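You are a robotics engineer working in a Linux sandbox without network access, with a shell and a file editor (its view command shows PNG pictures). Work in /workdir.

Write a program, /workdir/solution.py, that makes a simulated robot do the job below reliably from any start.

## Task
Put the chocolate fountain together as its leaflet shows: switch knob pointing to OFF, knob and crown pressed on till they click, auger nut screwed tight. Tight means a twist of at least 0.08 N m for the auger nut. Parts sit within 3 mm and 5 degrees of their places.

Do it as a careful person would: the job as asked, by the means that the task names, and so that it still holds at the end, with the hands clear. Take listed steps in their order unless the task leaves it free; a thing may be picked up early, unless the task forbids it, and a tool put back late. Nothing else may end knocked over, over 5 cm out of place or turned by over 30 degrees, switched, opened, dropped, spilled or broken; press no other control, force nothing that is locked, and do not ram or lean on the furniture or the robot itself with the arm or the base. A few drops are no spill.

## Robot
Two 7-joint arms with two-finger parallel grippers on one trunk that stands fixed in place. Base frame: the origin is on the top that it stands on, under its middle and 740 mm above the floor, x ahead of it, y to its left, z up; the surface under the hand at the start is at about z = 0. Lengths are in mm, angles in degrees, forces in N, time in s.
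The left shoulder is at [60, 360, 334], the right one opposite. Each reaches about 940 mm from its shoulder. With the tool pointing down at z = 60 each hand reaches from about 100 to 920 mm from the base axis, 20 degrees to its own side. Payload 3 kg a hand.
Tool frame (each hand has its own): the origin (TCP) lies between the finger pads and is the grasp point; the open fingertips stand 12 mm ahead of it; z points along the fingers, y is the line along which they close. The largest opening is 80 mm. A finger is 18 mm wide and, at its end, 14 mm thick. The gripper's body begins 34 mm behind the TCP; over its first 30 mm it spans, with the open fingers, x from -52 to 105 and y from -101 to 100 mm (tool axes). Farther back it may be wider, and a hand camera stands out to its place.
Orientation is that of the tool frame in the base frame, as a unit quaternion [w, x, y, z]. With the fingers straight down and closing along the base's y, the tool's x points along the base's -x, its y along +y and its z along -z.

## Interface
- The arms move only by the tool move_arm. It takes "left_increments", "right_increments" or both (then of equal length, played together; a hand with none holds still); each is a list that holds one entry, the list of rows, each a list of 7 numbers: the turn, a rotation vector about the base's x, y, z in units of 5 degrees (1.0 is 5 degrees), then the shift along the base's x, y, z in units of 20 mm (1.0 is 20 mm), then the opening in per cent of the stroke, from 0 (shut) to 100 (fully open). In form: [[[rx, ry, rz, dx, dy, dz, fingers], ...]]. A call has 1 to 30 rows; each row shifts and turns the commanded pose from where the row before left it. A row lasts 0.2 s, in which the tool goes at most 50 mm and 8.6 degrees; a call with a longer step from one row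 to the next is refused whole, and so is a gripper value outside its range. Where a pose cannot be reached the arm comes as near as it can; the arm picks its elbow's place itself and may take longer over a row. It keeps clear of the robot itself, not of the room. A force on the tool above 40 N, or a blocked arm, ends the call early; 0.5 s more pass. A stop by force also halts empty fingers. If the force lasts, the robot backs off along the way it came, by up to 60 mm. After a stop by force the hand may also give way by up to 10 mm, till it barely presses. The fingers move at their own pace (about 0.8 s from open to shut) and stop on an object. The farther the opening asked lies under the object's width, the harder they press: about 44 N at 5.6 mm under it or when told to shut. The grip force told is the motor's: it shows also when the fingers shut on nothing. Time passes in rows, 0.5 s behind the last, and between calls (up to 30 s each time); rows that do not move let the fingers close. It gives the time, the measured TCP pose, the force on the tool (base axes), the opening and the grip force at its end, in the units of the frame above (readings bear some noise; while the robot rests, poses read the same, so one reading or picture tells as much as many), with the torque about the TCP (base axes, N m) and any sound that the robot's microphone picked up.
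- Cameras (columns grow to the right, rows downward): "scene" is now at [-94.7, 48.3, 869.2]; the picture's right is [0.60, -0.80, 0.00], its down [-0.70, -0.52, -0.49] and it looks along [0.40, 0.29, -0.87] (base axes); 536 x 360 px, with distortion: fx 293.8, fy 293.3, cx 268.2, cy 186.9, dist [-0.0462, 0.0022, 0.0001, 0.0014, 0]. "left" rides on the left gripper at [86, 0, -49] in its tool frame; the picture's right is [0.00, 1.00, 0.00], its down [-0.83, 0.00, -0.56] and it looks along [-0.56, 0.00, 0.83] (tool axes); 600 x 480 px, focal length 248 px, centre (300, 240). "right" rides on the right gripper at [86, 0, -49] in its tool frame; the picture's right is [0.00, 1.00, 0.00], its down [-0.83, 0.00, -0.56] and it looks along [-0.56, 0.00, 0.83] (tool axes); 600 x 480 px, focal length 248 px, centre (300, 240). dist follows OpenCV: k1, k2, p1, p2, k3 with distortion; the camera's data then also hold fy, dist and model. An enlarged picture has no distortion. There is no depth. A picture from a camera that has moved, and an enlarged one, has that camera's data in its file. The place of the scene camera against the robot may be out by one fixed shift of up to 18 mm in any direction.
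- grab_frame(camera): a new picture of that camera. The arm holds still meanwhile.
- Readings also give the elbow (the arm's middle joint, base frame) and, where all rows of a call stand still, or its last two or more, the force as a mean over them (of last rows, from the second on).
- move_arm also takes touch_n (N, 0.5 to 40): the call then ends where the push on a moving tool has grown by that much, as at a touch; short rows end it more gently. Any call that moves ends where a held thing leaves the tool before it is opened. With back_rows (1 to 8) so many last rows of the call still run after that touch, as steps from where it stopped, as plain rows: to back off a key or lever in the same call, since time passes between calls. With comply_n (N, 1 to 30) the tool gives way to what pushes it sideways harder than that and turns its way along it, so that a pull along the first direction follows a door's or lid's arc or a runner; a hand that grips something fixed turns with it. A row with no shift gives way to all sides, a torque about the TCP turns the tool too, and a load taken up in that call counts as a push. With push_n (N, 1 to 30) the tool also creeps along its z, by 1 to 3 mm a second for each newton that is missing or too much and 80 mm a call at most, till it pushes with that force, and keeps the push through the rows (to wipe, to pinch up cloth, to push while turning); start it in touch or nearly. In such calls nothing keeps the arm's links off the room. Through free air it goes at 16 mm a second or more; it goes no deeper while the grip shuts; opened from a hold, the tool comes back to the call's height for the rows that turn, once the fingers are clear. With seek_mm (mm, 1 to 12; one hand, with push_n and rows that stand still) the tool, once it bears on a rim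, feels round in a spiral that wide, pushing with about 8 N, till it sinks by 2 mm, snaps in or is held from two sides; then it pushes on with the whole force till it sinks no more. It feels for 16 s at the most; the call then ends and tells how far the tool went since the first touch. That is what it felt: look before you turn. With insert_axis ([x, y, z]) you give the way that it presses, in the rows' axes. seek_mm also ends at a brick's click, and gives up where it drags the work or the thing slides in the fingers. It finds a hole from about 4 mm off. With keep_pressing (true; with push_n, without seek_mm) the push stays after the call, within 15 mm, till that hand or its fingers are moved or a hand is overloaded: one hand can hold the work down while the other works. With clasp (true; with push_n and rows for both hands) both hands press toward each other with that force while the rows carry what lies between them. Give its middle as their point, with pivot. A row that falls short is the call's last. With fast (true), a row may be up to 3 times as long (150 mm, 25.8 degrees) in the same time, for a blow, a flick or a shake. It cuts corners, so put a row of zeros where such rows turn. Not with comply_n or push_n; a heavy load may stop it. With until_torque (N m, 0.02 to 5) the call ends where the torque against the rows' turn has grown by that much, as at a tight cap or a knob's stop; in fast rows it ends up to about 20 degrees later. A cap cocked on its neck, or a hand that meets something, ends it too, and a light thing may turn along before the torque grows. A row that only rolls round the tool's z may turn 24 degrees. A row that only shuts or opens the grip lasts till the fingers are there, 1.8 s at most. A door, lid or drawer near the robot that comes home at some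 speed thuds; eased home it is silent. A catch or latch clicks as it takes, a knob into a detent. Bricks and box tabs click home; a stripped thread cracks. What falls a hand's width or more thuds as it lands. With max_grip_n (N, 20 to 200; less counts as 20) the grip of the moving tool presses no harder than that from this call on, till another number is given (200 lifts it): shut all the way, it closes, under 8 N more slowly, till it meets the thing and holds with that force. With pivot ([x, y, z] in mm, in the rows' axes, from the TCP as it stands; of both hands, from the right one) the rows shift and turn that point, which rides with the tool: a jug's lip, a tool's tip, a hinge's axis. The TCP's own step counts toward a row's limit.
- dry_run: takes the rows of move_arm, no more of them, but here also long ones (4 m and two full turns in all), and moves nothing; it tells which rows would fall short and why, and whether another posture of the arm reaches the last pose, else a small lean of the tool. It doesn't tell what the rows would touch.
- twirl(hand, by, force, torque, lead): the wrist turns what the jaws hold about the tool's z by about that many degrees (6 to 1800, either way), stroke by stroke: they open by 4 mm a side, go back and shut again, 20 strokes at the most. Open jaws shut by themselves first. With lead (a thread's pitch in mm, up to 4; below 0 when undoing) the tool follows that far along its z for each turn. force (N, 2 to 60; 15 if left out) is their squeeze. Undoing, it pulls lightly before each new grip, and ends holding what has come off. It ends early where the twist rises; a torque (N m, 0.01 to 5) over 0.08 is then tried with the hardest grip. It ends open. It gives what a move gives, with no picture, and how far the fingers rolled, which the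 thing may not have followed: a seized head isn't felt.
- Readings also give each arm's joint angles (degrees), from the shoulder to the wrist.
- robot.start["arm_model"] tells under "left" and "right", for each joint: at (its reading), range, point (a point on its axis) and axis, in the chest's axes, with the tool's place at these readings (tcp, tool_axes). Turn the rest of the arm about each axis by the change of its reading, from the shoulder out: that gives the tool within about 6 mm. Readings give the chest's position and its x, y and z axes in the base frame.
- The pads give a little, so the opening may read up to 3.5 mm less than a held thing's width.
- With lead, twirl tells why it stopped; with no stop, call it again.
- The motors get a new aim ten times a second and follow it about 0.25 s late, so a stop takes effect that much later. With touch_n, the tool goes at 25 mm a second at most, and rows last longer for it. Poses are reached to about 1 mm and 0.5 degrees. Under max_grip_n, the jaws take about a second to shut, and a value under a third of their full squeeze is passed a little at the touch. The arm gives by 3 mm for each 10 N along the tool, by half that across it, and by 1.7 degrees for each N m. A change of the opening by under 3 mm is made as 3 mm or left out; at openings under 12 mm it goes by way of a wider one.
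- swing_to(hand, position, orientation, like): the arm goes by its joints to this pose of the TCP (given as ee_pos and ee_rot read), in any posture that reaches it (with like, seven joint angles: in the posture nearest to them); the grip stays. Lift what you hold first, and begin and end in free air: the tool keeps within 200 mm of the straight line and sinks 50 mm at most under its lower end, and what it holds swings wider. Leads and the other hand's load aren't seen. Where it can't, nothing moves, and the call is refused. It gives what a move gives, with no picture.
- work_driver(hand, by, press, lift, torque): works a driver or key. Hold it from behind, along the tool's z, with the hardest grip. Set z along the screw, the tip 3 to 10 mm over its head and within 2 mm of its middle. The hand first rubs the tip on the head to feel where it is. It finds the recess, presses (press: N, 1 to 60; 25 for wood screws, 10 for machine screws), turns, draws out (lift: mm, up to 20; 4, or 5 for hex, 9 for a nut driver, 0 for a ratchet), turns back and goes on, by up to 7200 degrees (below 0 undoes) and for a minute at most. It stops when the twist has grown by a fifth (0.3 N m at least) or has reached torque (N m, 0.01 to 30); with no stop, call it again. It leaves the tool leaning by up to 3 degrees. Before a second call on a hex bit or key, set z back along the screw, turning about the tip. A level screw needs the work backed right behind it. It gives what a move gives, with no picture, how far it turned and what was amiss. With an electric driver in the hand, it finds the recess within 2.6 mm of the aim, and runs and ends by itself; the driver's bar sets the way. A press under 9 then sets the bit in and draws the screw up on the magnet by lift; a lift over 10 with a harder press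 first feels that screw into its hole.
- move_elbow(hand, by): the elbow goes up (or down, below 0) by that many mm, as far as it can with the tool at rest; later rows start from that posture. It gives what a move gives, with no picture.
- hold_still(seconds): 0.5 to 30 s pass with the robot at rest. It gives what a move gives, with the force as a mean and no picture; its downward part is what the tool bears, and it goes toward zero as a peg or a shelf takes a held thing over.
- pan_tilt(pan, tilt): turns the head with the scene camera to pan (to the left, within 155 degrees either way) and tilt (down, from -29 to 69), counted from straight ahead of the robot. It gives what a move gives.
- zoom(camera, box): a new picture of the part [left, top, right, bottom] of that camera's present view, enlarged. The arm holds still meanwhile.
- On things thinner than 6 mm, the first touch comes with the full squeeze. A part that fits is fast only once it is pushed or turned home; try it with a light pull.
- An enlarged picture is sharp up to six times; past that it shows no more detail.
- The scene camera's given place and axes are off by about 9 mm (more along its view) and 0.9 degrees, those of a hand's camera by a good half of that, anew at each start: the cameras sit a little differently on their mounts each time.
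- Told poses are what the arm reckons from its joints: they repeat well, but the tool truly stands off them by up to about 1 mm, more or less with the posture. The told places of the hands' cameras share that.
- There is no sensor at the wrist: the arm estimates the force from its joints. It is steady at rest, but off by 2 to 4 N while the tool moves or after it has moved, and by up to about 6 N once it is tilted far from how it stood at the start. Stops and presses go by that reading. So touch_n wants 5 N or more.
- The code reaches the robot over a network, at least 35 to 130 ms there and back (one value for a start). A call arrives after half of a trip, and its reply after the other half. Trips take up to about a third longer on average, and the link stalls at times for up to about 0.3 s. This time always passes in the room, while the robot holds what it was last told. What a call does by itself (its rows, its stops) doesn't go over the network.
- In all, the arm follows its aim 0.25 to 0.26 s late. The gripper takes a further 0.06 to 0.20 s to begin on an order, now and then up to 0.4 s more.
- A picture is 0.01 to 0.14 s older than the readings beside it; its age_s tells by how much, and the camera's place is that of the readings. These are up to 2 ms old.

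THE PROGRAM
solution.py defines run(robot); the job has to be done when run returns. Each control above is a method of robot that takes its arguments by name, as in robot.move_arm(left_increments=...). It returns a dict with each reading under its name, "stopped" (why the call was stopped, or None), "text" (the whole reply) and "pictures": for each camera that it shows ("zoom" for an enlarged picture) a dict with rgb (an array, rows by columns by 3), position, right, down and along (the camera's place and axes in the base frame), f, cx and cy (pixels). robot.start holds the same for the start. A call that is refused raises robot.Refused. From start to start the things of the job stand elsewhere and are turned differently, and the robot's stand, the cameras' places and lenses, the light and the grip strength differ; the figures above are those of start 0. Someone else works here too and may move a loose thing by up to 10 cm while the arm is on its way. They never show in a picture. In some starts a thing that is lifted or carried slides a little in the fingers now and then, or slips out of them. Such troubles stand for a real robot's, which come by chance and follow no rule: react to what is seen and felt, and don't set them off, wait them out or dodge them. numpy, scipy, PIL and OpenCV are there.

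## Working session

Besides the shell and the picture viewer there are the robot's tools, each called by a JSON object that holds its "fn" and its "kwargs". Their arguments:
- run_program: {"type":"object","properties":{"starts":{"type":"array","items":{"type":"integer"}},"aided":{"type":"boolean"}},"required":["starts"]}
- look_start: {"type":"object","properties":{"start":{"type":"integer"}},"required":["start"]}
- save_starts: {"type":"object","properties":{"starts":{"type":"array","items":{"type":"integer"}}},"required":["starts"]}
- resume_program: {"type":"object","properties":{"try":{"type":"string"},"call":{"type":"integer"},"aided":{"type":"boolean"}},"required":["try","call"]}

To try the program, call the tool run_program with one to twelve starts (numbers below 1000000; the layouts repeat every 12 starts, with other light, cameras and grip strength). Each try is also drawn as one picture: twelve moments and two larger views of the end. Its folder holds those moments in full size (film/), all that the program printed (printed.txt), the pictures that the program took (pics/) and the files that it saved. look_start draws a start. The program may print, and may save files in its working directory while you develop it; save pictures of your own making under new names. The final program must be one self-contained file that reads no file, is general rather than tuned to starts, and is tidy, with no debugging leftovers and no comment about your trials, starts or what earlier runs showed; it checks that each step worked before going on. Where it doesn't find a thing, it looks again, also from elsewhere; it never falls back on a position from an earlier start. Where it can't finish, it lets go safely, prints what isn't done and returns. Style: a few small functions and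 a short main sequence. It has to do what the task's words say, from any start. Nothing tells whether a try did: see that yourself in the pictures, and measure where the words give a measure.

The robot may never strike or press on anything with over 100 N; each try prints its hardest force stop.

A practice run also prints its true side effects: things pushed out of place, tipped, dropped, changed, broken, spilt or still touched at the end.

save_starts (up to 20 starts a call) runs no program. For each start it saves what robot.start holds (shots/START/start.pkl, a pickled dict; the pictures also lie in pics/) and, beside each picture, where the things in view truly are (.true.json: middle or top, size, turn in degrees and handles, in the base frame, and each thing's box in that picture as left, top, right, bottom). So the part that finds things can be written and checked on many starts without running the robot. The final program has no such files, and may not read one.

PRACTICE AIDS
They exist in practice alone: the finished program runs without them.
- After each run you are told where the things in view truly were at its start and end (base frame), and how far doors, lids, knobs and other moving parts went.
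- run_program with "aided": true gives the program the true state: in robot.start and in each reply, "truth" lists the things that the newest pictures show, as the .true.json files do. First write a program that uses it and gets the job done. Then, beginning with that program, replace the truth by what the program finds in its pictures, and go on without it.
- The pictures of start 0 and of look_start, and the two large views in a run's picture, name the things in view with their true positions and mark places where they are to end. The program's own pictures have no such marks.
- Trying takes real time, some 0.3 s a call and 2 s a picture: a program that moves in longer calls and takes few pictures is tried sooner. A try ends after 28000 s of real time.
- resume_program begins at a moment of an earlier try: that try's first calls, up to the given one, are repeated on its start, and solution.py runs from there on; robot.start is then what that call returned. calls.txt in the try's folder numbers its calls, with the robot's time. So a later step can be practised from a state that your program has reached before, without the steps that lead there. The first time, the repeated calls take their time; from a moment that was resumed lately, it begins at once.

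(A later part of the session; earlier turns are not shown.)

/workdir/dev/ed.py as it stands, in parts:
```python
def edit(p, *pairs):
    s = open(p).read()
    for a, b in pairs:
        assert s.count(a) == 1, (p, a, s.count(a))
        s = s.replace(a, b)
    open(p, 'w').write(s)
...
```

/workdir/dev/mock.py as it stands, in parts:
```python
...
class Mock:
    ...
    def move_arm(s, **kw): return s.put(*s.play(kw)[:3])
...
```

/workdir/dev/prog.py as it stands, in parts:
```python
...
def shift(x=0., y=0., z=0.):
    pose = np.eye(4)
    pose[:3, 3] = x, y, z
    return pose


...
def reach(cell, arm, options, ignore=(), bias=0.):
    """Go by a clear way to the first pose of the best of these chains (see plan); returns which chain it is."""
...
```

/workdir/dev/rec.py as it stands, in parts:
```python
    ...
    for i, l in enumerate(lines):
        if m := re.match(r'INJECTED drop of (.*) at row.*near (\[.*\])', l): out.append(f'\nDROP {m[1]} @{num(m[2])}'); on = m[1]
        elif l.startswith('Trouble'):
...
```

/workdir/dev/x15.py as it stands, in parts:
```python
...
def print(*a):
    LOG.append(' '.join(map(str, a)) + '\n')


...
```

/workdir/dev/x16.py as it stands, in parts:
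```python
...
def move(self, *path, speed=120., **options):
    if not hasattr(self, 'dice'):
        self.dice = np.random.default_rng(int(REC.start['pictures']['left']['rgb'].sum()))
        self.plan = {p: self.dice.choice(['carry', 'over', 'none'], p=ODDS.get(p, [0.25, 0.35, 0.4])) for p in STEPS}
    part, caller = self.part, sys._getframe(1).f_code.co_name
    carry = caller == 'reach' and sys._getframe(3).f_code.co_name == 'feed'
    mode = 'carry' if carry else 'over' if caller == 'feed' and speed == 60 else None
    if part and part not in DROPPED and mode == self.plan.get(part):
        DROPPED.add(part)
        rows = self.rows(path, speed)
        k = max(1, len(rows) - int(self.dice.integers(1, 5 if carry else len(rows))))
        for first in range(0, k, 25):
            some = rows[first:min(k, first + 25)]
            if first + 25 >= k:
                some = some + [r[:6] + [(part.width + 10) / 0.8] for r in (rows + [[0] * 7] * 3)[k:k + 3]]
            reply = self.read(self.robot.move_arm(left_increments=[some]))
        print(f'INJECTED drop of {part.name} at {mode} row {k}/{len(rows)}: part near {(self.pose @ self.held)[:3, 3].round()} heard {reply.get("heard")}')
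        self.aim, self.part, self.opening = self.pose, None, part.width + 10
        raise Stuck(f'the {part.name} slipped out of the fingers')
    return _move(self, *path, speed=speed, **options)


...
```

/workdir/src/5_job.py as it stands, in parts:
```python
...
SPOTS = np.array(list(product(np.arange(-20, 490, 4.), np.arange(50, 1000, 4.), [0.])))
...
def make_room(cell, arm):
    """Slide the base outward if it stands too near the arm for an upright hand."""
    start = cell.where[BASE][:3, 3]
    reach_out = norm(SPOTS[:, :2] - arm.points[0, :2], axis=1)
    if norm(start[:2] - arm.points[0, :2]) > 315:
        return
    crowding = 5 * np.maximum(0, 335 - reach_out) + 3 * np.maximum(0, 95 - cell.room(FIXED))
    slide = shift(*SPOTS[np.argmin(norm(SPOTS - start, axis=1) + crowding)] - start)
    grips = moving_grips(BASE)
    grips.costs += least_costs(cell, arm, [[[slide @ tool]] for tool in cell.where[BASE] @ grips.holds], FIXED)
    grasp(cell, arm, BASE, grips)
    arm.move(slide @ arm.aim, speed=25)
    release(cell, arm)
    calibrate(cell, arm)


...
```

{"fn": "run_program", "kwargs": {"starts": [153,161,163,164,166,167], "aided": true}}

```text
start 153: the program ran to its end; ended at 109 s after 76 calls; force stops 0; side effects: cf knob is still touched; picture: runs/062_start153/film.png
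truly, at the start (base frame, mm): fountain base middle [351.0, 480.0, 40.0], turned -91.0 degrees; steel basin middle [385.0, 692.0, 22.0], turned -68.0 degrees; auger middle [215.0, 649.0, 79.0], turned -76.0 degrees; large tier middle [400.0, 313.0, 13.0], turned -94.0 degrees; medium tier middle [232.0, 315.0, 13.0], turned -77.0 degrees; small tier middle [310.0, 195.0, 12.0], turned -90.0 degrees; switch knob middle [215.0, 218.0, 9.0], turned -48.0 degrees; crown middle [439.0, 192.0, 9.0], turned -95.0 degrees; pump leaflet middle [589.0, 140.0, 133.0], turned -90.0 degrees; thumb nut middle [309.0, -76.0, 123.0], turned -90.0 degrees; thumb nut middle [265.0, 1.0, 123.0], turned -90.0 degrees; clamp ring middle [265.0, -39.0, 116.0], turned -90.0 degrees; prize wheel leaflet middle [675.0, -186.0, 133.0], turned 0.0 degrees; pump housing middle [265.0, -67.0, 97.0], turned -90.0 degrees; fountain leaflet middle [589.0, 570.0, 133.0], turned -90.0 degrees; thumb nut middle [221.0, -76.0, 123.0], turned -90.0 degrees
truly, at the end (base frame, mm): fountain base middle [351.0, 480.0, 40.0], turned -91.0 degrees; steel basin middle [385.0, 692.0, 22.0], turned -68.0 degrees; auger middle [215.0, 649.0, 79.0], turned -76.0 degrees; tower middle [201.0, 794.0, 65.0], turned -52.0 degrees; large tier middle [400.0, 313.0, 13.0], turned -94.0 degrees; medium tier middle [232.0, 315.0, 13.0], turned -77.0 degrees; small tier middle [310.0, 195.0, 12.0], turned -90.0 degrees; switch knob middle [59.0, 808.0, 45.0], turned 105.0 degrees; crown middle [439.0, 192.0, 9.0], turned -95.0 degrees; auger nut middle [154.0, 492.0, 12.0], turned -67.0 degrees; drying stand middle [215.0, 649.0, 12.0], turned -96.0 degrees; thumb nut middle [309.0, -76.0, 123.0], turned -90.0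 degrees; folded yellow t-shirt middle [140.0, 1153.0, 30.0], turned -179.0 degrees; folded yellow t-shirt middle [134.0, 1158.0, 10.0], turned 179.0 degrees; thumb nut middle [221.0, -76.0, 123.0], turned -90.0 degrees; clamp ring middle [265.0, -39.0, 116.0], turned -90.0 degrees
Traceback (most recent call last):
  File "solution.py", line 1726, in run
    _run(robot)
    ~~~~^^^^^^^
  File "solution.py", line 1496, in run
    persist(cell, install, part)
    ~~~~~~~^^^^^^^^^^^^^^^^^^^^^
  File "solution.py", line 1462, in persist
    return step(cell, arm, part)
  File "solution.py", line 1442, in install
    if not any(feed(cell, arm) for _ in range(3)):
           ~~~^^^^^^^^^^^^^^^^^^^^^^^^^^^^^^^^^^^
  File "solution.py", line 1442, in <genexpr>
    if not any(feed(cell, arm) for _ in range(3)):
               ~~~~^^^^^^^^^^^
  File "solution.py", line 1648, in feed
    if CKS: checkpoint(cell, arm.part.name.replace(' ', '_') + '_held')
            ~~~~~~~~~~^^^^^^^^^^^^^^^^^^^^^^^^^^^^^^^^^^^^^^^^^^^^^^^^^
  File "solution.py", line 1608, in checkpoint
    pickle.dump(state, open(f'ck_{tag}.pkl', 'wb'))
    ~~~~~~~~~~~^^^^^^^^^^^^^^^^^^^^^^^^^^^^^^^^^^^^
_pickle.PicklingError: Can't pickle <class '<run_path>.Part'>: import of module '<run_path>' failed
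t 108.9 calls 76

start 161: the program ran to its end; ended at 112 s after 73 calls; force stops 0; side effects: cf knob is still touched; picture: runs/062_start161/film.png
truly, at the start (base frame, mm): fountain base middle [355.0, 470.0, 40.0], turned -87.0 degrees; steel basin middle [385.0, 690.0, 22.0], turned -65.0 degrees; auger middle [192.0, 628.0, 79.0], turned -78.0 degrees; tower middle [314.0, 837.0, 65.0], turned -58.0 degrees; large tier middle [400.0, 310.0, 13.0], turned -90.0 degrees; medium tier middle [258.0, 304.0, 13.0], turned -85.0 degrees; small tier middle [310.0, 195.0, 12.0], turned -90.0 degrees; switch knob middle [133.0, 256.0, 9.0], turned -13.0 degrees; crown middle [391.0, 209.0, 9.0], turned -82.0 degrees; auger nut middle [190.0, 501.0, 12.0], turned -107.0 degrees; pump leaflet middle [589.0, 140.0, 133.0], turned -90.0 degrees; thumb nut middle [309.0, -76.0, 123.0], turned -90.0 degrees; thumb nut middle [265.0, 1.0, 123.0], turned -90.0 degrees; clamp ring middle [265.0, -39.0, 116.0], turned -90.0 degrees; drying stand middle [192.0, 628.0, 12.0], turned -98.0 degrees; pump housing middle [265.0, -67.0, 97.0], turned -90.0 degrees
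truly, at the end (base frame, mm): fountain base middle [355.0, 470.0, 40.0], turned -87.0 degrees; steel basin middle [385.0, 690.0, 22.0], turned -65.0 degrees; auger middle [192.0, 628.0, 79.0], turned -78.0 degrees; tower middle [314.0, 837.0, 65.0], turned -58.0 degrees; large tier middle [400.0, 310.0, 13.0], turned -90.0 degrees; medium tier middle [258.0, 304.0, 13.0], turned -85.0 degrees; small tier middle [310.0, 195.0, 12.0], turned -90.0 degrees; switch knob middle [101.0, 779.0, 45.0], turned 90.0 degrees; crown middle [391.0, 209.0, 9.0], turned -82.0 degrees; auger nut middle [190.0, 501.0, 12.0], turned -107.0 degrees; drying stand middle [192.0, 628.0, 12.0], turned -98.0 degrees; thumb nut middle [309.0, -76.0, 123.0], turned -90.0 degrees; thumb nut middle [221.0, -76.0, 123.0], turned -90.0 degrees; folded yellow t-shirt middle [141.0, 1153.0, 30.0], turned -179.0 degrees; clamp ring middle [265.0, -39.0, 116.0], turned -90.0 degrees; folded yellow t-shirt middle [134.0, 1158.0, 10.0], turned 179.0 degrees
Traceback (most recent call last):
  File "solution.py", line 1726, in run
    _run(robot)
    ~~~~^^^^^^^
  File "solution.py", line 1496, in run
    persist(cell, install, part)
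    ~~~~~~~^^^^^^^^^^^^^^^^^^^^^
  File "solution.py", line 1462, in persist
    return step(cell, arm, part)
  File "solution.py", line 1442, in install
    if not any(feed(cell, arm) for _ in range(3)):
           ~~~^^^^^^^^^^^^^^^^^^^^^^^^^^^^^^^^^^^
  File "solution.py", line 1442, in <genexpr>
    if not any(feed(cell, arm) for _ in range(3)):
               ~~~~^^^^^^^^^^^
  File "solution.py", line 1648, in feed
    if CKS: checkpoint(cell, arm.part.name.replace(' ', '_') + '_held')
            ~~~~~~~~~~^^^^^^^^^^^^^^^^^^^^^^^^^^^^^^^^^^^^^^^^^^^^^^^^^
  File "solution.py", line 1608, in checkpoint
    pickle.dump(state, open(f'ck_{tag}.pkl', 'wb'))
    ~~~~~~~~~~~^^^^^^^^^^^^^^^^^^^^^^^^^^^^^^^^^^^^
_pickle.PicklingError: Can't pickle <class '<run_path>.Part'>: import of module '<run_path>' failed
t 111.9 calls 73

start 163: the program ran to its end; ended at 109 s after 72 calls; force stops 0; side effects: cf knob is still touched; picture: runs/062_start163/film.png
truly, at the start (base frame, mm): fountain base middle [338.0, 490.0, 40.0], turned -90.0 degrees; steel basin middle [385.0, 690.0, 22.0], turned -65.0 degrees; auger middle [220.0, 659.0, 79.0], turned -71.0 degrees; tower middle [116.0, 635.0, 65.0], turned -36.0 degrees; large tier middle [386.0, 336.0, 13.0], turned -92.0 degrees; medium tier middle [195.0, 337.0, 13.0], turned -87.0 degrees; small tier middle [301.0, 213.0, 12.0], turned -96.0 degrees; switch knob middle [135.0, 210.0, 9.0], turned -33.0 degrees; crown middle [418.0, 232.0, 9.0], turned -108.0 degrees; auger nut middle [198.0, 523.0, 12.0], turned -85.0 degrees; pump leaflet middle [589.0, 140.0, 133.0], turned -90.0 degrees; thumb nut middle [309.0, -76.0, 123.0], turned -90.0 degrees; prize wheel leaflet middle [675.0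, -187.0, 133.0], turned 0.0 degrees; thumb nut middle [265.0, 1.0, 123.0], turned -90.0 degrees; drying stand middle [220.0, 659.0, 12.0], turned -91.0 degrees; clamp ring middle [265.0, -39.0, 116.0], turned -90.0 degrees
truly, at the end (base frame, mm): fountain base middle [338.0, 490.0, 40.0], turned -90.0 degrees; steel basin middle [385.0, 690.0, 22.0], turned -65.0 degrees; auger middle [220.0, 659.0, 79.0], turned -71.0 degrees; tower middle [116.0, 635.0, 65.0], turned -36.0 degrees; large tier middle [386.0, 336.0, 13.0], turned -92.0 degrees; medium tier middle [195.0, 337.0, 13.0], turned -87.0 degrees; small tier middle [301.0, 213.0, 12.0], turned -96.0 degrees; switch knob middle [99.0, 779.0, 46.0], turned 29.0 degrees; crown middle [418.0, 232.0, 9.0], turned -108.0 degrees; auger nut middle [198.0, 523.0, 12.0], turned -85.0 degrees; drying stand middle [220.0, 659.0, 12.0], turned -91.0 degrees; thumb nut middle [309.0, -76.0, 123.0], turned -90.0 degrees; thumb nut middle [221.0, -76.0, 123.0], turned -90.0 degrees; clamp ring middle [265.0, -39.0, 116.0], turned -90.0 degrees; pump housing middle [265.0, -67.0, 97.0], turned -90.0 degrees; lock cap middle [265.0, -50.0, 94.0], turned -90.0 degrees
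Traceback (most recent call last):
  File "solution.py", line 1726, in run
    _run(robot)
    ~~~~^^^^^^^
  File "solution.py", line 1496, in run
    persist(cell, install, part)
    ~~~~~~~^^^^^^^^^^^^^^^^^^^^^
  File "solution.py", line 1462, in persist
    return step(cell, arm, part)
  File "solution.py", line 1442, in install
    if not any(feed(cell, arm) for _ in range(3)):
           ~~~^^^^^^^^^^^^^^^^^^^^^^^^^^^^^^^^^^^
  File "solution.py", line 1442, in <genexpr>
    if not any(feed(cell, arm) for _ in range(3)):
               ~~~~^^^^^^^^^^^
  File "solution.py", line 1648, in feed
    if CKS: checkpoint(cell, arm.part.name.replace(' ', '_') + '_held')
            ~~~~~~~~~~^^^^^^^^^^^^^^^^^^^^^^^^^^^^^^^^^^^^^^^^^^^^^^^^^
  File "solution.py", line 1608, in checkpoint
    pickle.dump(state, open(f'ck_{tag}.pkl', 'wb'))
    ~~~~~~~~~~~^^^^^^^^^^^^^^^^^^^^^^^^^^^^^^^^^^^^
_pickle.PicklingError: Can't pickle <class '<run_path>.Part'>: import of module '<run_path>' failed
t 109.1 calls 72

start 164: the program ran to its end; ended at 207 s after 130 calls; force stops 1, the hardest at 40 N; side effects: cf knob is still touched; picture: runs/062_start164/film.png
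truly, at the start (base frame, mm): fountain base middle [316.0, 471.0, 40.0], turned -91.0 degrees; steel basin middle [385.0, 690.0, 22.0], turned -65.0 degrees; auger middle [180.0, 654.0, 79.0], turned -81.0 degrees; tower middle [202.0, 754.0, 65.0], turned -71.0 degrees; large tier middle [404.0, 312.0, 13.0], turned -94.0 degrees; medium tier middle [249.0, 327.0, 13.0], turned -90.0 degrees; small tier middle [310.0, 195.0, 12.0], turned -90.0 degrees; switch knob middle [125.0, 226.0, 9.0], turned -22.0 degrees; crown middle [392.0, 152.0, 9.0], turned -55.0 degrees; auger nut middle [204.0, 581.0, 12.0], turned -103.0 degrees; pump leaflet middle [589.0, 140.0, 133.0], turned -90.0 degrees; thumb nut middle [309.0, -76.0, 123.0], turned -90.0 degrees; thumb nut middle [265.0, 1.0, 123.0], turned -90.0 degrees; clamp ring middle [265.0, -39.0, 116.0], turned -90.0 degrees; pump housing middle [265.0, -67.0, 97.0], turned -90.0 degrees; prize wheel leaflet middle [675.0, -186.0, 133.0], turned 0.0 degrees
truly, at the end (base frame, mm): fountain base middle [341.0, 480.0, 40.0], turned -87.0 degrees; steel basin middle [385.0, 690.0, 22.0], turned -65.0 degrees; auger middle [180.0, 654.0, 79.0], turned -81.0 degrees; tower middle [202.0, 754.0, 65.0], turned -71.0 degrees; large tier middle [404.0, 312.0, 13.0], turned -94.0 degrees; medium tier middle [249.0, 327.0, 13.0], turned -90.0 degrees; small tier middle [310.0, 195.0, 12.0], turned -90.0 degrees; switch knob middle [43.0, 790.0, 46.0], turned 89.0 degrees; crown middle [392.0, 152.0, 9.0], turned -55.0 degrees; auger nut middle [204.0, 581.0, 12.0], turned -103.0 degrees; drying stand middle [180.0, 654.0, 12.0], turned -101.0 degrees; thumb nut middle [309.0, -76.0, 123.0], turned -90.0 degrees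; thumb nut middle [221.0, -76.0, 123.0], turned -90.0 degrees; folded yellow t-shirt middle [140.0, 1153.0, 30.0], turned -179.0 degrees; clamp ring middle [265.0, -39.0, 116.0], turned -90.0 degrees; folded yellow t-shirt middle [134.0, 1158.0, 10.0], turned 179.0 degrees
Traceback (most recent call last):
  File "solution.py", line 1726, in run
    _run(robot)
    ~~~~^^^^^^^
  File "solution.py", line 1496, in run
    persist(cell, install, part)
    ~~~~~~~^^^^^^^^^^^^^^^^^^^^^
  File "solution.py", line 1462, in persist
    return step(cell, arm, part)
  File "solution.py", line 1442, in install
    if not any(feed(cell, arm) for _ in range(3)):
           ~~~^^^^^^^^^^^^^^^^^^^^^^^^^^^^^^^^^^^
  File "solution.py", line 1442, in <genexpr>
    if not any(feed(cell, arm) for _ in range(3)):
               ~~~~^^^^^^^^^^^
  File "solution.py", line 1648, in feed
    if CKS: checkpoint(cell, arm.part.name.replace(' ', '_') + '_held')
            ~~~~~~~~~~^^^^^^^^^^^^^^^^^^^^^^^^^^^^^^^^^^^^^^^^^^^^^^^^^
  File "solution.py", line 1608, in checkpoint
    pickle.dump(state, open(f'ck_{tag}.pkl', 'wb'))
    ~~~~~~~~~~~^^^^^^^^^^^^^^^^^^^^^^^^^^^^^^^^^^^^
_pickle.PicklingError: Can't pickle <class '<run_path>.Part'>: import of module '<run_path>' failed
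Trouble: the base slipped out of the fingers.
t 207.4 calls 130

start 166: the program ran to its end; ended at 128 s after 88 calls; force stops 0; side effects: cf knob is still touched; picture: runs/062_start166/film.png
truly, at the start (base frame, mm): fountain base middle [355.0, 476.0, 40.0], turned -85.0 degrees; steel basin middle [381.0, 703.0, 22.0], turned -72.0 degrees; auger middle [146.0, 596.0, 79.0], turned -46.0 degrees; tower middle [234.0, 812.0, 65.0], turned -17.0 degrees; large tier middle [400.0, 310.0, 13.0], turned -90.0 degrees; medium tier middle [234.0, 307.0, 13.0], turned -102.0 degrees; small tier middle [310.0, 195.0, 12.0], turned -90.0 degrees; switch knob middle [163.0, 190.0, 9.0], turned -35.0 degrees; crown middle [440.0, 188.0, 9.0], turned -73.0 degrees; auger nut middle [221.0, 619.0, 12.0], turned -89.0 degrees; pump leaflet middle [589.0, 140.0, 133.0], turned -90.0 degrees; thumb nut middle [309.0, -76.0, 123.0], turned -90.0 degrees; thumb nut middle [265.0, 1.0, 123.0], turned -90.0 degrees; drying stand middle [146.0, 596.0, 12.0], turned -66.0 degrees; clamp ring middle [265.0, -39.0, 116.0], turned -90.0 degrees; pump housing middle [265.0, -67.0, 97.0], turned -90.0 degrees
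truly, at the end (base frame, mm): fountain base middle [379.0, 541.0, 40.0], turned -83.0 degrees; steel basin middle [381.0, 703.0, 22.0], turned -72.0 degrees; auger middle [146.0, 596.0, 79.0], turned -46.0 degrees; large tier middle [400.0, 310.0, 13.0], turned -90.0 degrees; medium tier middle [234.0, 307.0, 13.0], turned -102.0 degrees; small tier middle [310.0, 195.0, 12.0], turned -90.0 degrees; switch knob middle [53.0, 776.0, 45.0], turned 92.0 degrees; crown middle [440.0, 188.0, 9.0], turned -73.0 degrees; auger nut middle [221.0, 619.0, 12.0], turned -89.0 degrees; drying stand middle [146.0, 596.0, 12.0], turned -66.0 degrees; thumb nut middle [309.0, -76.0, 123.0], turned -90.0 degrees; thumb nut middle [221.0, -76.0, 123.0], turned -90.0 degrees; clamp ring middle [265.0, -39.0, 116.0], turned -90.0 degrees; folded yellow t-shirt middle [140.0, 1153.0, 30.0], turned -179.0 degrees; pump housing middle [265.0, -67.0, 97.0], turned -90.0 degrees; lock cap middle [265.0, -50.0, 94.0], turned -90.0 degrees
Traceback (most recent call last):
  File "solution.py", line 1726, in run
    _run(robot)
    ~~~~^^^^^^^
  File "solution.py", line 1496, in run
    persist(cell, install, part)
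    ~~~~~~~^^^^^^^^^^^^^^^^^^^^^
  File "solution.py", line 1462, in persist
    return step(cell, arm, part)
  File "solution.py", line 1442, in install
    if not any(feed(cell, arm) for _ in range(3)):
           ~~~^^^^^^^^^^^^^^^^^^^^^^^^^^^^^^^^^^^
  File "solution.py", line 1442, in <genexpr>
    if not any(feed(cell, arm) for _ in range(3)):
               ~~~~^^^^^^^^^^^
  File "solution.py", line 1648, in feed
    if CKS: checkpoint(cell, arm.part.name.replace(' ', '_') + '_held')
            ~~~~~~~~~~^^^^^^^^^^^^^^^^^^^^^^^^^^^^^^^^^^^^^^^^^^^^^^^^^
  File "solution.py", line 1608, in checkpoint
    pickle.dump(state, open(f'ck_{tag}.pkl', 'wb'))
    ~~~~~~~~~~~^^^^^^^^^^^^^^^^^^^^^^^^^^^^^^^^^^^^
_pickle.PicklingError: Can't pickle <class '<run_path>.Part'>: import of module '<run_path>' failed
Trouble: the base is not where it was expected.
t 128.2 calls 88

start 167: the program ran to its end; ended at 216 s after 145 calls; force stops 0; side effects: cf knob is still touched; picture: runs/062_start167/film.png
truly, at the start (base frame, mm): fountain base middle [355.0, 481.0, 40.0], turned -89.0 degrees; steel basin middle [385.0, 690.0, 22.0], turned -65.0 degrees; tower middle [221.0, 766.0, 65.0], turned -42.0 degrees; large tier middle [389.0, 316.0, 13.0], turned -85.0 degrees; medium tier middle [221.0, 333.0, 13.0], turned -98.0 degrees; small tier middle [310.0, 195.0, 12.0], turned -90.0 degrees; switch knob middle [231.0, 196.0, 9.0], turned 4.0 degrees; crown middle [403.0, 138.0, 9.0], turned -91.0 degrees; pump leaflet middle [589.0, 140.0, 133.0], turned -90.0 degrees; thumb nut middle [309.0, -76.0, 123.0], turned -90.0 degrees; thumb nut middle [265.0, 1.0, 123.0], turned -90.0 degrees; clamp ring middle [265.0, -39.0, 116.0],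 turned -90.0 degrees; fountain leaflet middle [589.0, 570.0, 133.0], turned -90.0 degrees; pump housing middle [265.0, -67.0, 97.0], turned -90.0 degrees; thumb nut middle [221.0, -76.0, 123.0], turned -90.0 degrees; prize wheel leaflet middle [675.0, -186.0, 133.0], turned 0.0 degrees
truly, at the end (base frame, mm): fountain base middle [331.0, 510.0, 40.0], turned -93.0 degrees; steel basin middle [385.0, 690.0, 22.0], turned -65.0 degrees; auger middle [147.0, 621.0, 79.0], turned -42.0 degrees; tower middle [221.0, 766.0, 65.0], turned -42.0 degrees; large tier middle [389.0, 316.0, 13.0], turned -85.0 degrees; medium tier middle [221.0, 333.0, 13.0], turned -98.0 degrees; small tier middle [310.0, 195.0, 12.0], turned -90.0 degrees; switch knob middle [71.0, 814.0, 46.0], turned 60.0 degrees; crown middle [403.0, 138.0, 9.0], turned -91.0 degrees; auger nut middle [174.0, 524.0, 12.0], turned -102.0 degrees; drying stand middle [147.0, 621.0, 12.0], turned -62.0 degrees; thumb nut middle [309.0, -76.0, 123.0], turned -90.0 degrees; folded yellow t-shirt middle [140.0, 1153.0, 30.0], turned -179.0 degrees; folded yellow t-shirt middle [134.0, 1158.0, 10.0], turned 179.0 degrees; thumb nut middle [221.0, -76.0, 123.0], turned -90.0 degrees; clamp ring middle [265.0, -39.0, 116.0], turned -90.0 degrees
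Traceback (most recent call last):
  File "solution.py", line 1726, in run
    _run(robot)
    ~~~~^^^^^^^
  File "solution.py", line 1496, in run
    persist(cell, install, part)
    ~~~~~~~^^^^^^^^^^^^^^^^^^^^^
  File "solution.py", line 1462, in persist
    return step(cell, arm, part)
  File "solution.py", line 1442, in install
    if not any(feed(cell, arm) for _ in range(3)):
           ~~~^^^^^^^^^^^^^^^^^^^^^^^^^^^^^^^^^^^
  File "solution.py", line 1442, in <genexpr>
    if not any(feed(cell, arm) for _ in range(3)):
               ~~~~^^^^^^^^^^^
  File "solution.py", line 1648, in feed
    if CKS: checkpoint(cell, arm.part.name.replace(' ', '_') + '_held')
            ~~~~~~~~~~^^^^^^^^^^^^^^^^^^^^^^^^^^^^^^^^^^^^^^^^^^^^^^^^^
  File "solution.py", line 1608, in checkpoint
    pickle.dump(state, open(f'ck_{tag}.pkl', 'wb'))
    ~~~~~~~~~~~^^^^^^^^^^^^^^^^^^^^^^^^^^^^^^^^^^^^
_pickle.PicklingError: Can't pickle <class '<run_path>.Part'>: import of module '<run_path>' failed
Trouble: the base is not where it was expected.
Trouble: the base slipped out of the fingers.
t 215.8 calls 145
```

```bash
cd /workdir && sed -i 's/self\.plan/PLAN[0]/g; s/^ODDS/PLAN = [{}]\nODDS/' dev/x16.py && sed -n 5,32p runs/062_start164/log.txt | cut -c1-330; echo; sed -n 5,30p runs/062_start167/log.txt | cut -c1-300; grep -l "base slipped" runs/*/log.txt; grep -c "reach.*lean" /dev/null; for f in runs/06[01]*/log.txt; do n=$(grep -c "fit#.* base at" $f); echo -n "$n "; done
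```

```text
[22] t=33.5 fit#12 base at [341.48 476.95  -6.92] yaw 179.1 tilt 0.0 moved [1.3  1.67 0.15] [0.   0.   0.01] share 0.94 (0.2s)
[26] t=43.5 fit#13 base at [345.52 463.81  -7.14] yaw 178.5 tilt 0.0 moved [  4.04 -13.14  -0.21] [ 0.    0.   -0.51] share 0.96 (0.1s)
[29] t=49.1 reach [344. 470. 118.] lean 19 q [-35.  -6.  15. 160.  -1.  44.  -5.] plan-q [ 14.   0. -14.   0.  -2.  -0.   2.] err 0.3/0.2 (2.1s)
[30] t=49.1 fit#14 base at [343.9  469.82  -0.39] yaw 179.6 tilt 0.0 moved [ 0.29 -0.45 -0.39] [0.   0.   0.04] share 0.94 (0.1s)
[34] t=55.4 move_arm stopped=stopped in row 3 (left hand): the force on the tool passed its limit at 40 N (the readings are from after the stop) z=[348.1, 471.3, 69.2] F=[4.2, -1.2, -1.8] gap=31.5 {}
INJECTED drop of base at None row 4/7: part near [347. 471.   0.] heard None
Trouble: the base slipped out of the fingers.
TRUE base [319.0, 472.0, 40.0] [0.0, 80.0] yaw -90.0 tilt 0
   survey: {'base': [344, 470]} missing []
[49] t=74.5 fit#25 base at [347.08 470.45  -0.26] yaw 180.0 tilt 0.0 moved [ 3.18  0.63 -0.26] [0.   0.   0.41] share 0.93 (0.1s)
[53] t=84.6 fit#26 base at [347.17 471.33   0.32] yaw -179.7 tilt 0.0 moved [0.09 0.89 0.59] [0.   0.   0.35] share 0.94 (0.1s)
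[56] t=87.0 fit#27 base at [347.05 471.65   0.23] yaw -179.6 tilt 0.0 moved [-0.12  0.31 -0.09] [0.   0.   0.04] share 0.94 (0.1s)
[60] t=97.1 fit#28 base at [346.63 471.    -0.22] yaw 179.6 tilt 0.0 moved [-0.42 -0.65 -0.45] [ 0.    0.   -0.75] share 0.96 (0.1s)
[63] t=102.1 reach [347. 471. 119.] lean 19 q [ -4.  -5. -16. 160.  -5.  44.  -1.] plan-q [-17.   0.  17.   0.   2.  -0.  -2.] err 0.1/0.1 (2.5s)
[64] t=102.1 fit#29 base at [346.73 470.98   0.17] yaw -179.6 tilt 0.0 moved [-0.19 -0.24  0.17] [ 0.   0.  -0.1] share 0.94 (0.1s)
[73] t=116.5 fit#30 base at [368.44 480.69  -0.22] yaw -176.7 tilt 0.2 moved [-1.44 -0.34  0.84] [0.   0.01 2.77] share 0.91 (0.1s)
[77] t=126.6 fit#31 base at [369.19 480.59   0.05] yaw -176.4 tilt 0.2 moved [ 0.75 -0.1   0.27] [0.   0.   0.31] share 0.94 (0.2s)
[80] t=129.1 fit#32 base at [368.52 481.04   0.56] yaw -176.1 tilt 0.2 moved [-0.67  0.46  0.52] [0.   0.   0.27] share 0.95 (0.1s)
[84] t=139.2 fit#33 base at [368.52 481.08  -0.27] yaw -177.0 tilt 0.2 moved [ 0.    0.04 -0.84] [-0.   -0.   -0.87] share 0.95 (0.1s)
TRUE switch knob [125.0, 226.0, 9.0] [0.0, 17.0] yaw -22.0 tilt 0
   survey: {'base': [369, 481], 'switch knob': [130, 225]} missing []
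[105] t=167.6 reach [132. 222.  57.] lean 48 q [ 43.   9.  12. 166.   5.  54.   3.] plan-q [ 16.  -0. -15.  -0.   3.   0.  -3.] err 0.3/0.2 (2.1s)
[106] t=167.6 fit#44 switch knob at [125.72 226.39   1.45] yaw -111.4 tilt 0.0 moved [-4.01  1.18  1.45] [0.   0.   2.98] share 0.94 (0.1s)
[108] t=169.6 reach [128. 224.  57.] lean 48 q [ 43.   8.  12. 167.   7.  53.   4.] plan-q [ 17.  -0. -16.  -0.   4.   0.  -3.] err 0.1/0.2 (1.1s)
[109] t=169.6 fit#45 switch knob at [125.41 226.51   1.13] yaw -111.6 tilt 0.0 moved [-0.31  0.12  1.13] [ 0.    0.   -0.15] share 0.94 (0.1s)
[115] t=183.3 reach [ 45. 793.  63.] lean 48 q [-41.  47. -46. 115.  14.  78. -34.] plan-q [-48. -12.  49.  -1. -30.   1.  24.] err 0.5/0.3 (7.9s)
[117] t=188.1 move_arm stopped=stopped in row 10 (left hand): TOUCH z=[45.3, 793.9, 19.6] F=[-0.4, -1.5, 0.4] gap=26.8 {}
[122] t=197.0 reach [ 42. 790.  57.] lean 31 q [-45.  32. -53. 139.  75.  59.  22.] plan-q [-56. -13.  55.   2. -21. -21.  10.] err 0.2/0.2 (3.6s)

TRUE base [300.0, 491.0, 40.0] [0.0, 80.0] yaw -92.0 tilt 0
   survey: {'base': [321, 491]} missing []
[30] t=37.1 fit#21 base at [325.19 497.63   5.06] yaw 177.7 tilt 0.0 moved [4.32 6.31 5.06] [ 0.   0.  -0.1] share 0.95 (0.1s)
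[34] t=47.0 fit#22 base at [330.01 482.69   5.81] yaw 179.2 tilt 0.0 moved [  4.81 -14.93   0.75] [0.   0.   1.49] share 0.93 (0.1s)
[37] t=49.3 fit#23 base at [330.39 482.01   5.99] yaw 179.2 tilt 0.0 moved [ 0.38 -0.68  0.18] [ 0.    0.   -0.02] share 0.96 (0.2s)
[41] t=59.2 fit#24 base at [324.95 498.41   5.35] yaw 177.9 tilt 0.0 moved [-5.44 16.4  -0.64] [ 0.    0.   -1.34] share 0.98 (0.1s)
[44] t=64.4 reach [326. 490. 119.] lean 19 q [-12.  -7. -15. 162.  -2.  44.   3.] plan-q [-14.   0.  14.   0.   3.  -0.  -2.] err 0.5/0.1 (2.5s)
[45] t=64.4 fit#25 base at [326.04 489.45   0.42] yaw 178.6 tilt 0.0 moved [-0.53 -0.17  0.42] [0.   0.   0.16] share 0.98 (0.1s)
INJECTED drop of base at None row 3/8: part near [351. 504.  -0.] heard None
Trouble: the base slipped out of the fingers.
TRUE base [308.0, 497.0, 40.0] [0.0, 80.0] yaw -92.0 tilt 0
   survey: {'base': [326, 489]} missing []
[64] t=88.7 fit#36 base at [334.31 495.54   0.27] yaw 177.3 tilt 0.0 moved [8.28 6.1  0.27] [ 0.    0.   -1.32] share 0.93 (0.1s)
[68] t=98.5 fit#37 base at [334.45 494.65   0.09] yaw 178.5 tilt 0.0 moved [ 0.13 -0.89 -0.18] [0.   0.   1.22] share 0.93 (0.2s)
[71] t=100.7 fit#38 base at [334.5  494.78   0.03] yaw 178.3 tilt 0.0 moved [ 0.06  0.13 -0.06] [ 0.   0.  -0.2] share 0.95 (0.1s)
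[75] t=110.5 fit#39 base at [334.29 495.55   0.55] yaw 177.5 tilt 0.0 moved [-0.21  0.77  0.52] [ 0.    0.   -0.86] share 0.96 (0.1s)
[78] t=115.6 reach [335. 496. 119.] lean 19 q [  1.  -6. -28. 160.  -4.  44.   4.] plan-q [-27.   1.  28.  -0.   4.   0.  -3.] err 0.2/0.1 (1.9s)
[79] t=115.6 fit#40 base at [334.3  494.92  -0.11] yaw 178.1 tilt 0.0 moved [-0.08 -0.15 -0.11] [0.   0.   0.25] share 0.98 (0.1s)
[88] t=129.4 fit#41 base at [357.25 507.98   0.1 ] yaw 176.2 tilt 0.2 moved [-0.18 -0.18  0.89] [-0.01 -0.01 -2.17] share 0.92 (0.1s)
[92] t=139.3 fit#42 base at [356.98 508.02  -0.12] yaw 177.4 tilt 0.2 moved [-0.28  0.05 -0.22] [0.   0.   1.21] share 0.92 (0.1s)
[95] t=141.5 fit#43 base at [357.48 507.96  -0.13] yaw 177.3 tilt 0.2 moved [ 0.5  -0.07 -0.01] [-0.   -0.   -0.04] share 0.97 (0.1s)
[99] t=151.3 fit#44 base at [357.08 507.82  -0.06] yaw 176.5 tilt 0.2 moved [-0.4  -0.14  0.07] [-0.   -0.   -0.87] share 0.95 (0.2s)
TRUE switch knob [231.0, 196.0, 9.0] [0.0, 17.0] yaw 4.0 tilt 0
   survey: {'base': [357, 508], 'switch knob': [231, 195]} missing []
[120] t=176.7 reach [232. 195.  56.] lean 31 q [ 42.   6.   1. 163.   4.  42.   2.] plan-q [ 2.  0. -2. -0.  0.  0. -0.] err 0.3/0.2 (1.5s)
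[121] t=176.7 fit#55 switch knob at [230.41 196.09   0.22] yaw -85.7 tilt 0.0 moved [-0.37  0.87  0.22] [ 0.    0.   -2.74] share 0.93 (0.2s)
runs/062_start164/log.txt
runs/062_start167/log.txt
0
5 10 5 5 5 5 5 6 5 6 5 11 5 5 10 5 5 5 5 5 5 5 5 6 
```

```bash
cd /workdir && sed -i 's/if part and part not in DROPPED and mode ==/if part and mode and part not in DROPPED and mode ==/' dev/x16.py; sed -n 30,38p runs/062_start164/calls.txt | cut -c1-600; sed -n 30,38p runs/061_start152/calls.txt | cut -c1-300; grep -n "passed its limit" runs/0[4-6]*/log.txt | cut -c1-220 | tail; sed -n 1,14p runs/061_start152/log.txt | cut -c1-200
```

```text
30 49.2 s zoom
31 50.3 s move_arm
32 52.9 s move_arm
33 54.2 s move_arm
34 55.4 s move_arm
35 56.4 s move_arm
36 57.6 s move_arm
37 58.9 s move_arm
38 59.0 s dry_run
30 46.2 s zoom
31 47.3 s move_arm
32 50.0 s move_arm
33 51.0 s move_arm
34 52.7 s move_arm
35 54.1 s move_arm
36 55.6 s move_arm
37 55.8 s dry_run
38 59.4 s move_arm
runs/040_start52/log.txt:45:[138] t=210.7 move_arm stopped=stopped in row 4 (left hand): the force on the tool passed its limit at 40 N (the readings are from after the stop) z=[102.9, 776.6, 43.6] F=[-0.7, 0.6, -4.9] ga
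runs/041_start62/log.txt:127:[319] t=477.4 move_arm stopped=stopped in row 17 (left hand): the force on the tool passed its limit at 40 N (the readings are from after the stop) z=[490.2, 427.9, 138.6] F=[-0.3, -0.5, -0.1
runs/052_start121/log.txt:398:[875] t=1757.2 move_arm stopped=stopped in row 16 (left hand): the force on the tool passed its limit at 40 N (the readings are from after the stop) z=[485.5, 350.4, 136.2] F=[0.6, 0.2, -0.4
runs/058_start129/log.txt:87:[230] t=457.6 move_arm stopped=stopped in row 25 (left hand): the force on the tool passed its limit at 44 N (the readings are from after the stop) z=[160.6, 843.2, 140.6] F=[-0.6, -0.5, 1.7]
runs/062_start164/log.txt:9:[34] t=55.4 move_arm stopped=stopped in row 3 (left hand): the force on the tool passed its limit at 40 N (the readings are from after the stop) z=[348.1, 471.3, 69.2] F=[4.2, -1.2, -1.8] gap=
TRUE base [316.0, 471.0, 40.0] [0.0, 80.0] yaw -91.0 tilt 0
   survey: {'base': [343, 474]} missing []
[15] t=18.7 fit#10 base at [345.09 476.61   5.02] yaw 178.7 tilt 0.0 moved [1.79 2.83 5.02] [ 0.    0.   -0.42] share 0.92 (0.3s)
[19] t=28.6 fit#11 base at [345.58 465.01   5.66] yaw 179.7 tilt 0.0 moved [  0.5  -11.6    0.64] [0.   0.   0.98] share 0.98 (0.3s)
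[22] t=30.8 fit#12 base at [344.05 464.85   5.36] yaw 179.8 tilt 0.0 moved [-1.54 -0.16 -0.3 ] [0.   0.   0.06] share 0.96 (0.2s)
[26] t=40.6 fit#13 base at [345.09 475.73   5.75] yaw 179.0 tilt 0.0 moved [ 1.04 10.88  0.39] [ 0.    0.   -0.79] share 0.93 (0.6s)
[29] t=46.2 reach [345. 471. 119.] lean 19 q [  6.  -6. -28. 160.  -7.  44.  -1.] plan-q [-27.   1.  28.  -0.   4.  -0.  -3.] err 0.3/0.1 (3.6s)
[30] t=46.2 fit#14 base at [344.29 470.56  -0.14] yaw 179.4 tilt 0.0 moved [-0.14  0.28 -0.14] [0.   0.   0.39] share 0.95 (0.5s)
[39] t=59.4 fit#15 base at [369.14 480.66  -0.28] yaw -178.2 tilt 0.4 moved [-0.29 -0.32  0.9 ] [0.01 0.01 2.42] share 0.91 (0.2s)
[43] t=69.2 fit#16 base at [368.72 481.23  -0.28] yaw -177.0 tilt 0.4 moved [-0.42  0.57 -0.  ] [0.01 0.01 1.22] share 0.91 (0.2s)
[46] t=71.7 fit#17 base at [368.78 481.02  -0.34] yaw -176.9 tilt 0.4 moved [ 0.06 -0.21 -0.06] [0.   0.   0.15] share 0.95 (0.2s)
[50] t=81.5 fit#18 base at [369.46 480.6   -0.01] yaw -178.1 tilt 0.4 moved [ 0.68 -0.42  0.33] [-0.01 -0.01 -1.18] share 0.95 (0.3s)
TRUE switch knob [126.0, 226.0, 9.0] [0.0, 17.0] yaw -22.0 tilt 0
   survey: {'base': [369, 481], 'switch knob': [126, 225]} missing []
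```

```bash
cd /workdir && cat > solution.py <<'E'
def run(robot):
    def go(tag, dx=0, dy=0, dz=0, n=1, rest=0):
        r = robot.move_arm(left_increments=[[[0, 0, 0, dx / 20, dy / 20, dz / 20, 0]] * n + [[0] * 7] * rest])
        print(tag, r['left_ee_pos'], r['left_wrist_force'], r['left_torque'], r['left_finger_gap'], r['stopped'])
    go('rest', rest=2)
    for k in range(4): go('slide', 1.8, 0.8)
    go('back', -1.8, -0.8, n=4)
    for k in range(7): go('up', dz=1.5, rest=2)
    for k in range(3): go('slide', 4.5, 2, n=2)
    for k in range(7): go('down', dz=-1.5, rest=2)
E
```

```text
(no output)
```

{"fn": "resume_program", "kwargs": {"try": "061_start152", "call": 33, "aided": true}}

```text
start 152: the program ran to its end; ended at 75 s after 23 calls; force stops 0; side effects: cf base is still touched; picture: runs/063_start152/film.png
truly, at the start (base frame, mm): fountain base middle [316.0, 471.0, 40.0], turned -91.0 degrees; steel basin middle [385.0, 690.0, 22.0], turned -65.0 degrees; auger middle [181.0, 654.0, 79.0], turned -81.0 degrees; tower middle [202.0, 754.0, 65.0], turned -71.0 degrees; large tier middle [404.0, 312.0, 13.0], turned -94.0 degrees; medium tier middle [250.0, 327.0, 13.0], turned -90.0 degrees; small tier middle [310.0, 195.0, 12.0], turned -90.0 degrees; switch knob middle [126.0, 226.0, 9.0], turned -22.0 degrees; crown middle [392.0, 152.0, 9.0], turned -55.0 degrees; auger nut middle [205.0, 581.0, 12.0], turned -103.0 degrees; pump leaflet middle [589.0, 140.0, 133.0], turned -90.0 degrees; thumb nut middle [309.0, -76.0, 123.0], turned -90.0 degrees; thumb nut middle [265.0, 1.0, 123.0], turned -90.0 degrees; prize wheel leaflet middle [675.0, -187.0, 133.0], turned 0.0 degrees; feeder leaflet middle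 [791.0, 320.0, 133.0], turned 90.0 degrees; fountain leaflet middle [589.0, 570.0, 133.0], turned -90.0 degrees
truly, at the end (base frame, mm): fountain base middle [343.0, 482.0, 40.0], turned -87.0 degrees; steel basin middle [385.0, 690.0, 22.0], turned -65.0 degrees; auger middle [181.0, 654.0, 79.0], turned -81.0 degrees; tower middle [202.0, 754.0, 65.0], turned -71.0 degrees; large tier middle [404.0, 312.0, 13.0], turned -94.0 degrees; medium tier middle [250.0, 327.0, 13.0], turned -90.0 degrees; small tier middle [310.0, 195.0, 12.0], turned -90.0 degrees; switch knob middle [126.0, 226.0, 9.0], turned -22.0 degrees; crown middle [392.0, 152.0, 9.0], turned -55.0 degrees; auger nut middle [205.0, 581.0, 12.0], turned -103.0 degrees; fountain leaflet middle [589.0, 570.0, 133.0], turned -90.0 degrees; drying stand middle [181.0, 654.0, 12.0], turned -101.0 degrees; thumb nut middle [309.0, -76.0, 123.0], turned -90.0 degrees; thumb nut middle [221.0, -76.0, 123.0], turned -90.0 degrees; clamp ring middle [265.0, -39.0, 116.0], turned -90.0 degrees; pump housing middle [265.0, -67.0, 97.0], turned -90.0 degrees
rest [344.7, 470.8, 68.4] [0.3, -1.9, -0.2] [-0.3, 0.05, -0.25] 31.7 None
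slide [344.8, 470.8, 68.3] [-5.2, -3.4, 1.8] [0.04, 0.13, -0.1] 31.7 None
slide [345.7, 471.2, 68.1] [-6.0, -1.8, 1.6] [0.19, 0.28, -0.13] 31.7 None
slide [347.9, 472.1, 68.2] [-6.7, -5.7, 4.4] [-0.15, 0.15, -0.3] 31.5 None
slide [349.5, 472.9, 67.8] [-6.4, -5.1, 0.9] [0.0, 0.17, -0.12] 31.5 None
back [345.9, 471.4, 68.0] [6.1, 2.0, -1.7] [-0.16, 0.16, -0.13] 31.5 None
up [345.0, 470.9, 68.0] [3.0, 1.7, -4.9] [-0.21, 0.17, -0.18] 31.5 None
up [344.7, 470.7, 68.2] [2.2, -0.8, -11.1] [0.13, 0.3, -0.1] 31.5 None
up [344.5, 470.6, 69.8] [0.7, -0.5, -10.4] [0.07, 0.19, -0.1] 31.5 None
up [344.4, 470.5, 71.6] [1.0, 0.4, -12.3] [0.03, 0.26, -0.12] 31.5 None
up [344.5, 471.2, 72.9] [0.3, -0.4, -14.3] [0.01, 0.18, -0.07] 31.5 None
up [343.9, 470.6, 74.9] [2.8, -1.3, -13.8] [0.17, 0.35, -0.06] 31.2 None
up [344.4, 470.8, 76.5] [-0.2, 0.1, -13.6] [0.04, 0.12, -0.03] 31.2 None
slide [354.2, 475.1, 79.4] [0.4, -1.4, -11.9] [0.02, 0.19, -0.03] 31.5 None
slide [362.5, 478.6, 79.0] [-2.5, -2.5, -11.6] [0.08, 0.0, -0.07] 31.2 None
slide [371.8, 482.8, 79.3] [-2.4, -1.7, -11.7] [-0.03, -0.07, -0.09] 31.2 None
down [371.6, 483.0, 77.9] [0.2, 0.8, -11.4] [-0.2, 0.11, -0.05] 31.2 None
down [372.2, 482.3, 76.4] [-0.2, 0.7, -10.4] [-0.04, 0.13, -0.04] 31.2 None
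down [372.1, 482.8, 74.9] [0.9, 0.6, -11.2] [-0.11, 0.17, 0.07] 31.2 None
down [371.8, 482.8, 73.4] [1.8, -0.2, -9.2] [0.0, 0.2, 0.07] 31.2 None
down [371.7, 482.7, 72.1] [2.0, 1.6, -9.3] [-0.16, 0.23, 0.1] 31.2 None
down [371.7, 482.8, 70.5] [1.7, 0.9, -9.4] [-0.09, 0.15, 0.0] 31.2 None
down [372.1, 483.2, 69.1] [2.4, -0.6, -10.4] [0.08, 0.23, -0.03] 31.2 None
```

```bash
cd /workdir && PYTHONPATH=dev python3 - <<'E'
from ed import *
edit('src/5_job.py',
('"""Slide the base outward if it stands too near the arm for an upright hand."""', '"""Lift the base a little and set it outward if it stands too near the arm for an upright hand."""'),
('''    slide = shift(*SPOTS[np.argmin(norm(SPOTS - start, axis=1) + crowding)] - start)
''','''    outward = shift(*SPOTS[np.argmin(norm(SPOTS - start, axis=1) + crowding)] - start)
'''),
('[[[slide @ tool]] for tool in', '[[[outward @ tool]] for tool in'),
('''    arm.move(slide @ arm.aim, speed=25)
''','''    arm.move(*[shift(z=7), shift(z=7) @ outward, outward] @ arm.aim, speed=25)
'''))
E
awk 'length>120' src/*.py; python3 -c "
import numpy as np
print(len([*[np.eye(4),np.eye(4),np.eye(4)] @ np.eye(4)]))"
dev/build.sh dev/dbg.py dev/x7.py dev/x16.py; tail -32 solution.py | head -14
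```

```text
3
1770 solution.py
    LOG.append(' '.join(map(str, a)) + '\n')


# practice only: lets go of the load near the end of its way to the seat, to exercise the recovery
_move, DROPPED = Arm.move, set()


def move(self, *path, speed=120., **options):
    if not hasattr(self, 'dice'):
        self.dice = np.random.default_rng(int(REC.start['pictures']['left']['rgb'].sum()))
        PLAN[0] = {p: self.dice.choice(['carry', 'over', 'none'], p=ODDS.get(p, [0.25, 0.35, 0.4])) for p in STEPS}
    part, caller = self.part, sys._getframe(1).f_code.co_name
    carry = caller == 'reach' and sys._getframe(3).f_code.co_name == 'feed'
    mode = 'carry' if carry else 'over' if caller == 'feed' and speed == 60 else None
```

{"fn": "run_program", "kwargs": {"starts": [164], "aided": true}}

```text
start 164: the program ran to its end; ended at 1137 s after 606 calls; force stops 0; side effects: none; picture: runs/064_start164/film.png
truly, at the start (base frame, mm): fountain base middle [316.0, 471.0, 40.0], turned -91.0 degrees; steel basin middle [385.0, 690.0, 22.0], turned -65.0 degrees; auger middle [180.0, 654.0, 79.0], turned -81.0 degrees; tower middle [202.0, 754.0, 65.0], turned -71.0 degrees; large tier middle [404.0, 312.0, 13.0], turned -94.0 degrees; medium tier middle [249.0, 327.0, 13.0], turned -90.0 degrees; small tier middle [310.0, 195.0, 12.0], turned -90.0 degrees; switch knob middle [125.0, 226.0, 9.0], turned -22.0 degrees; crown middle [392.0, 152.0, 9.0], turned -55.0 degrees; auger nut middle [204.0, 581.0, 12.0], turned -103.0 degrees; pump leaflet middle [589.0, 140.0, 133.0], turned -90.0 degrees; thumb nut middle [309.0, -76.0, 123.0], turned -90.0 degrees; thumb nut middle [265.0, 1.0, 123.0], turned -90.0 degrees; clamp ring middle [265.0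, -39.0, 116.0], turned -90.0 degrees; pump housing middle [265.0, -67.0, 97.0], turned -90.0 degrees; prize wheel leaflet middle [675.0, -186.0, 133.0], turned 0.0 degrees
truly, at the end (base frame, mm): fountain base middle [345.0, 482.0, 40.0], turned -89.0 degrees; steel basin middle [373.0, 482.0, 74.0], turned -89.0 degrees; auger middle [373.0, 482.0, 133.0], turned -91.0 degrees; tower middle [380.0, 482.0, 120.0], turned -89.0 degrees; large tier middle [372.0, 482.0, 108.0], turned -91.0 degrees; medium tier middle [372.0, 481.0, 135.0], turned -25.0 degrees; small tier middle [372.0, 482.0, 159.0], turned -27.0 degrees; switch knob middle [271.0, 481.0, 35.0], turned -89.0 degrees; crown middle [372.0, 482.0, 185.0], turned -109.0 degrees; auger nut middle [373.0, 482.0, 203.0], turned -159.0 degrees; thumb nut middle [309.0, -76.0, 123.0], turned -90.0 degrees; drying stand middle [180.0, 654.0, 12.0], turned -101.0 degrees; thumb nut middle [221.0, -76.0, 123.0], turned -90.0 degrees; clamp ring middle [265.0, -39.0, 116.0], turned -90.0 degrees; pump housing middle [265.0, -67.0, 97.0], turned -90.0 degrees; lock cap middle [265.0, -50.0, 94.0], turned -90.0 degrees
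Trouble: the switch knob slipped out of the fingers.
Trouble: the basin slipped out of the fingers.
Trouble: the large tier slipped out of the fingers.
Trouble: the small tier slipped out of the fingers.
Trouble: the crown slipped out of the fingers.
Trouble: the crown slipped out of the fingers.
t 1136.8 calls 606
```

```bash
cd /workdir && sed -i 's/ at row.\*near/ at .*near/' dev/rec.py && python3 dev/rec.py 064
```

```text
== 064_start164
DROP switch knob @294,481,76 TRUE switch 288,489,35 tilt 0 awu(288,488,35 t1 0.92) TRUE switch 271,481,35 tilt 0 OK
DROP basin @373,482,118 TRUE basin 373,482,74 tilt 0 awu(373,482,73 t0 0.95) OK
DROP large tier @374,480,213 TRUE large 373,485,170 tilt 46 awu(373,481,109 t0 0.73) TRUE large 372,482,108 tilt 0 OK
DROP small tier @373,481,213 TRUE small 372,482,159 tilt 0 awu(373,482,159 t0 0.81) OK
 T:crown SLIP. TRUE crown 383,156,9 tilt 0 awu(383,155,9 t0 0.98) 
DROP crown @389,509,238 TRUE crown 453,692,9 tilt 180 awu(455,691,8 t180 0.86) TRUE crown 372,482,185 tilt 0 OK
```

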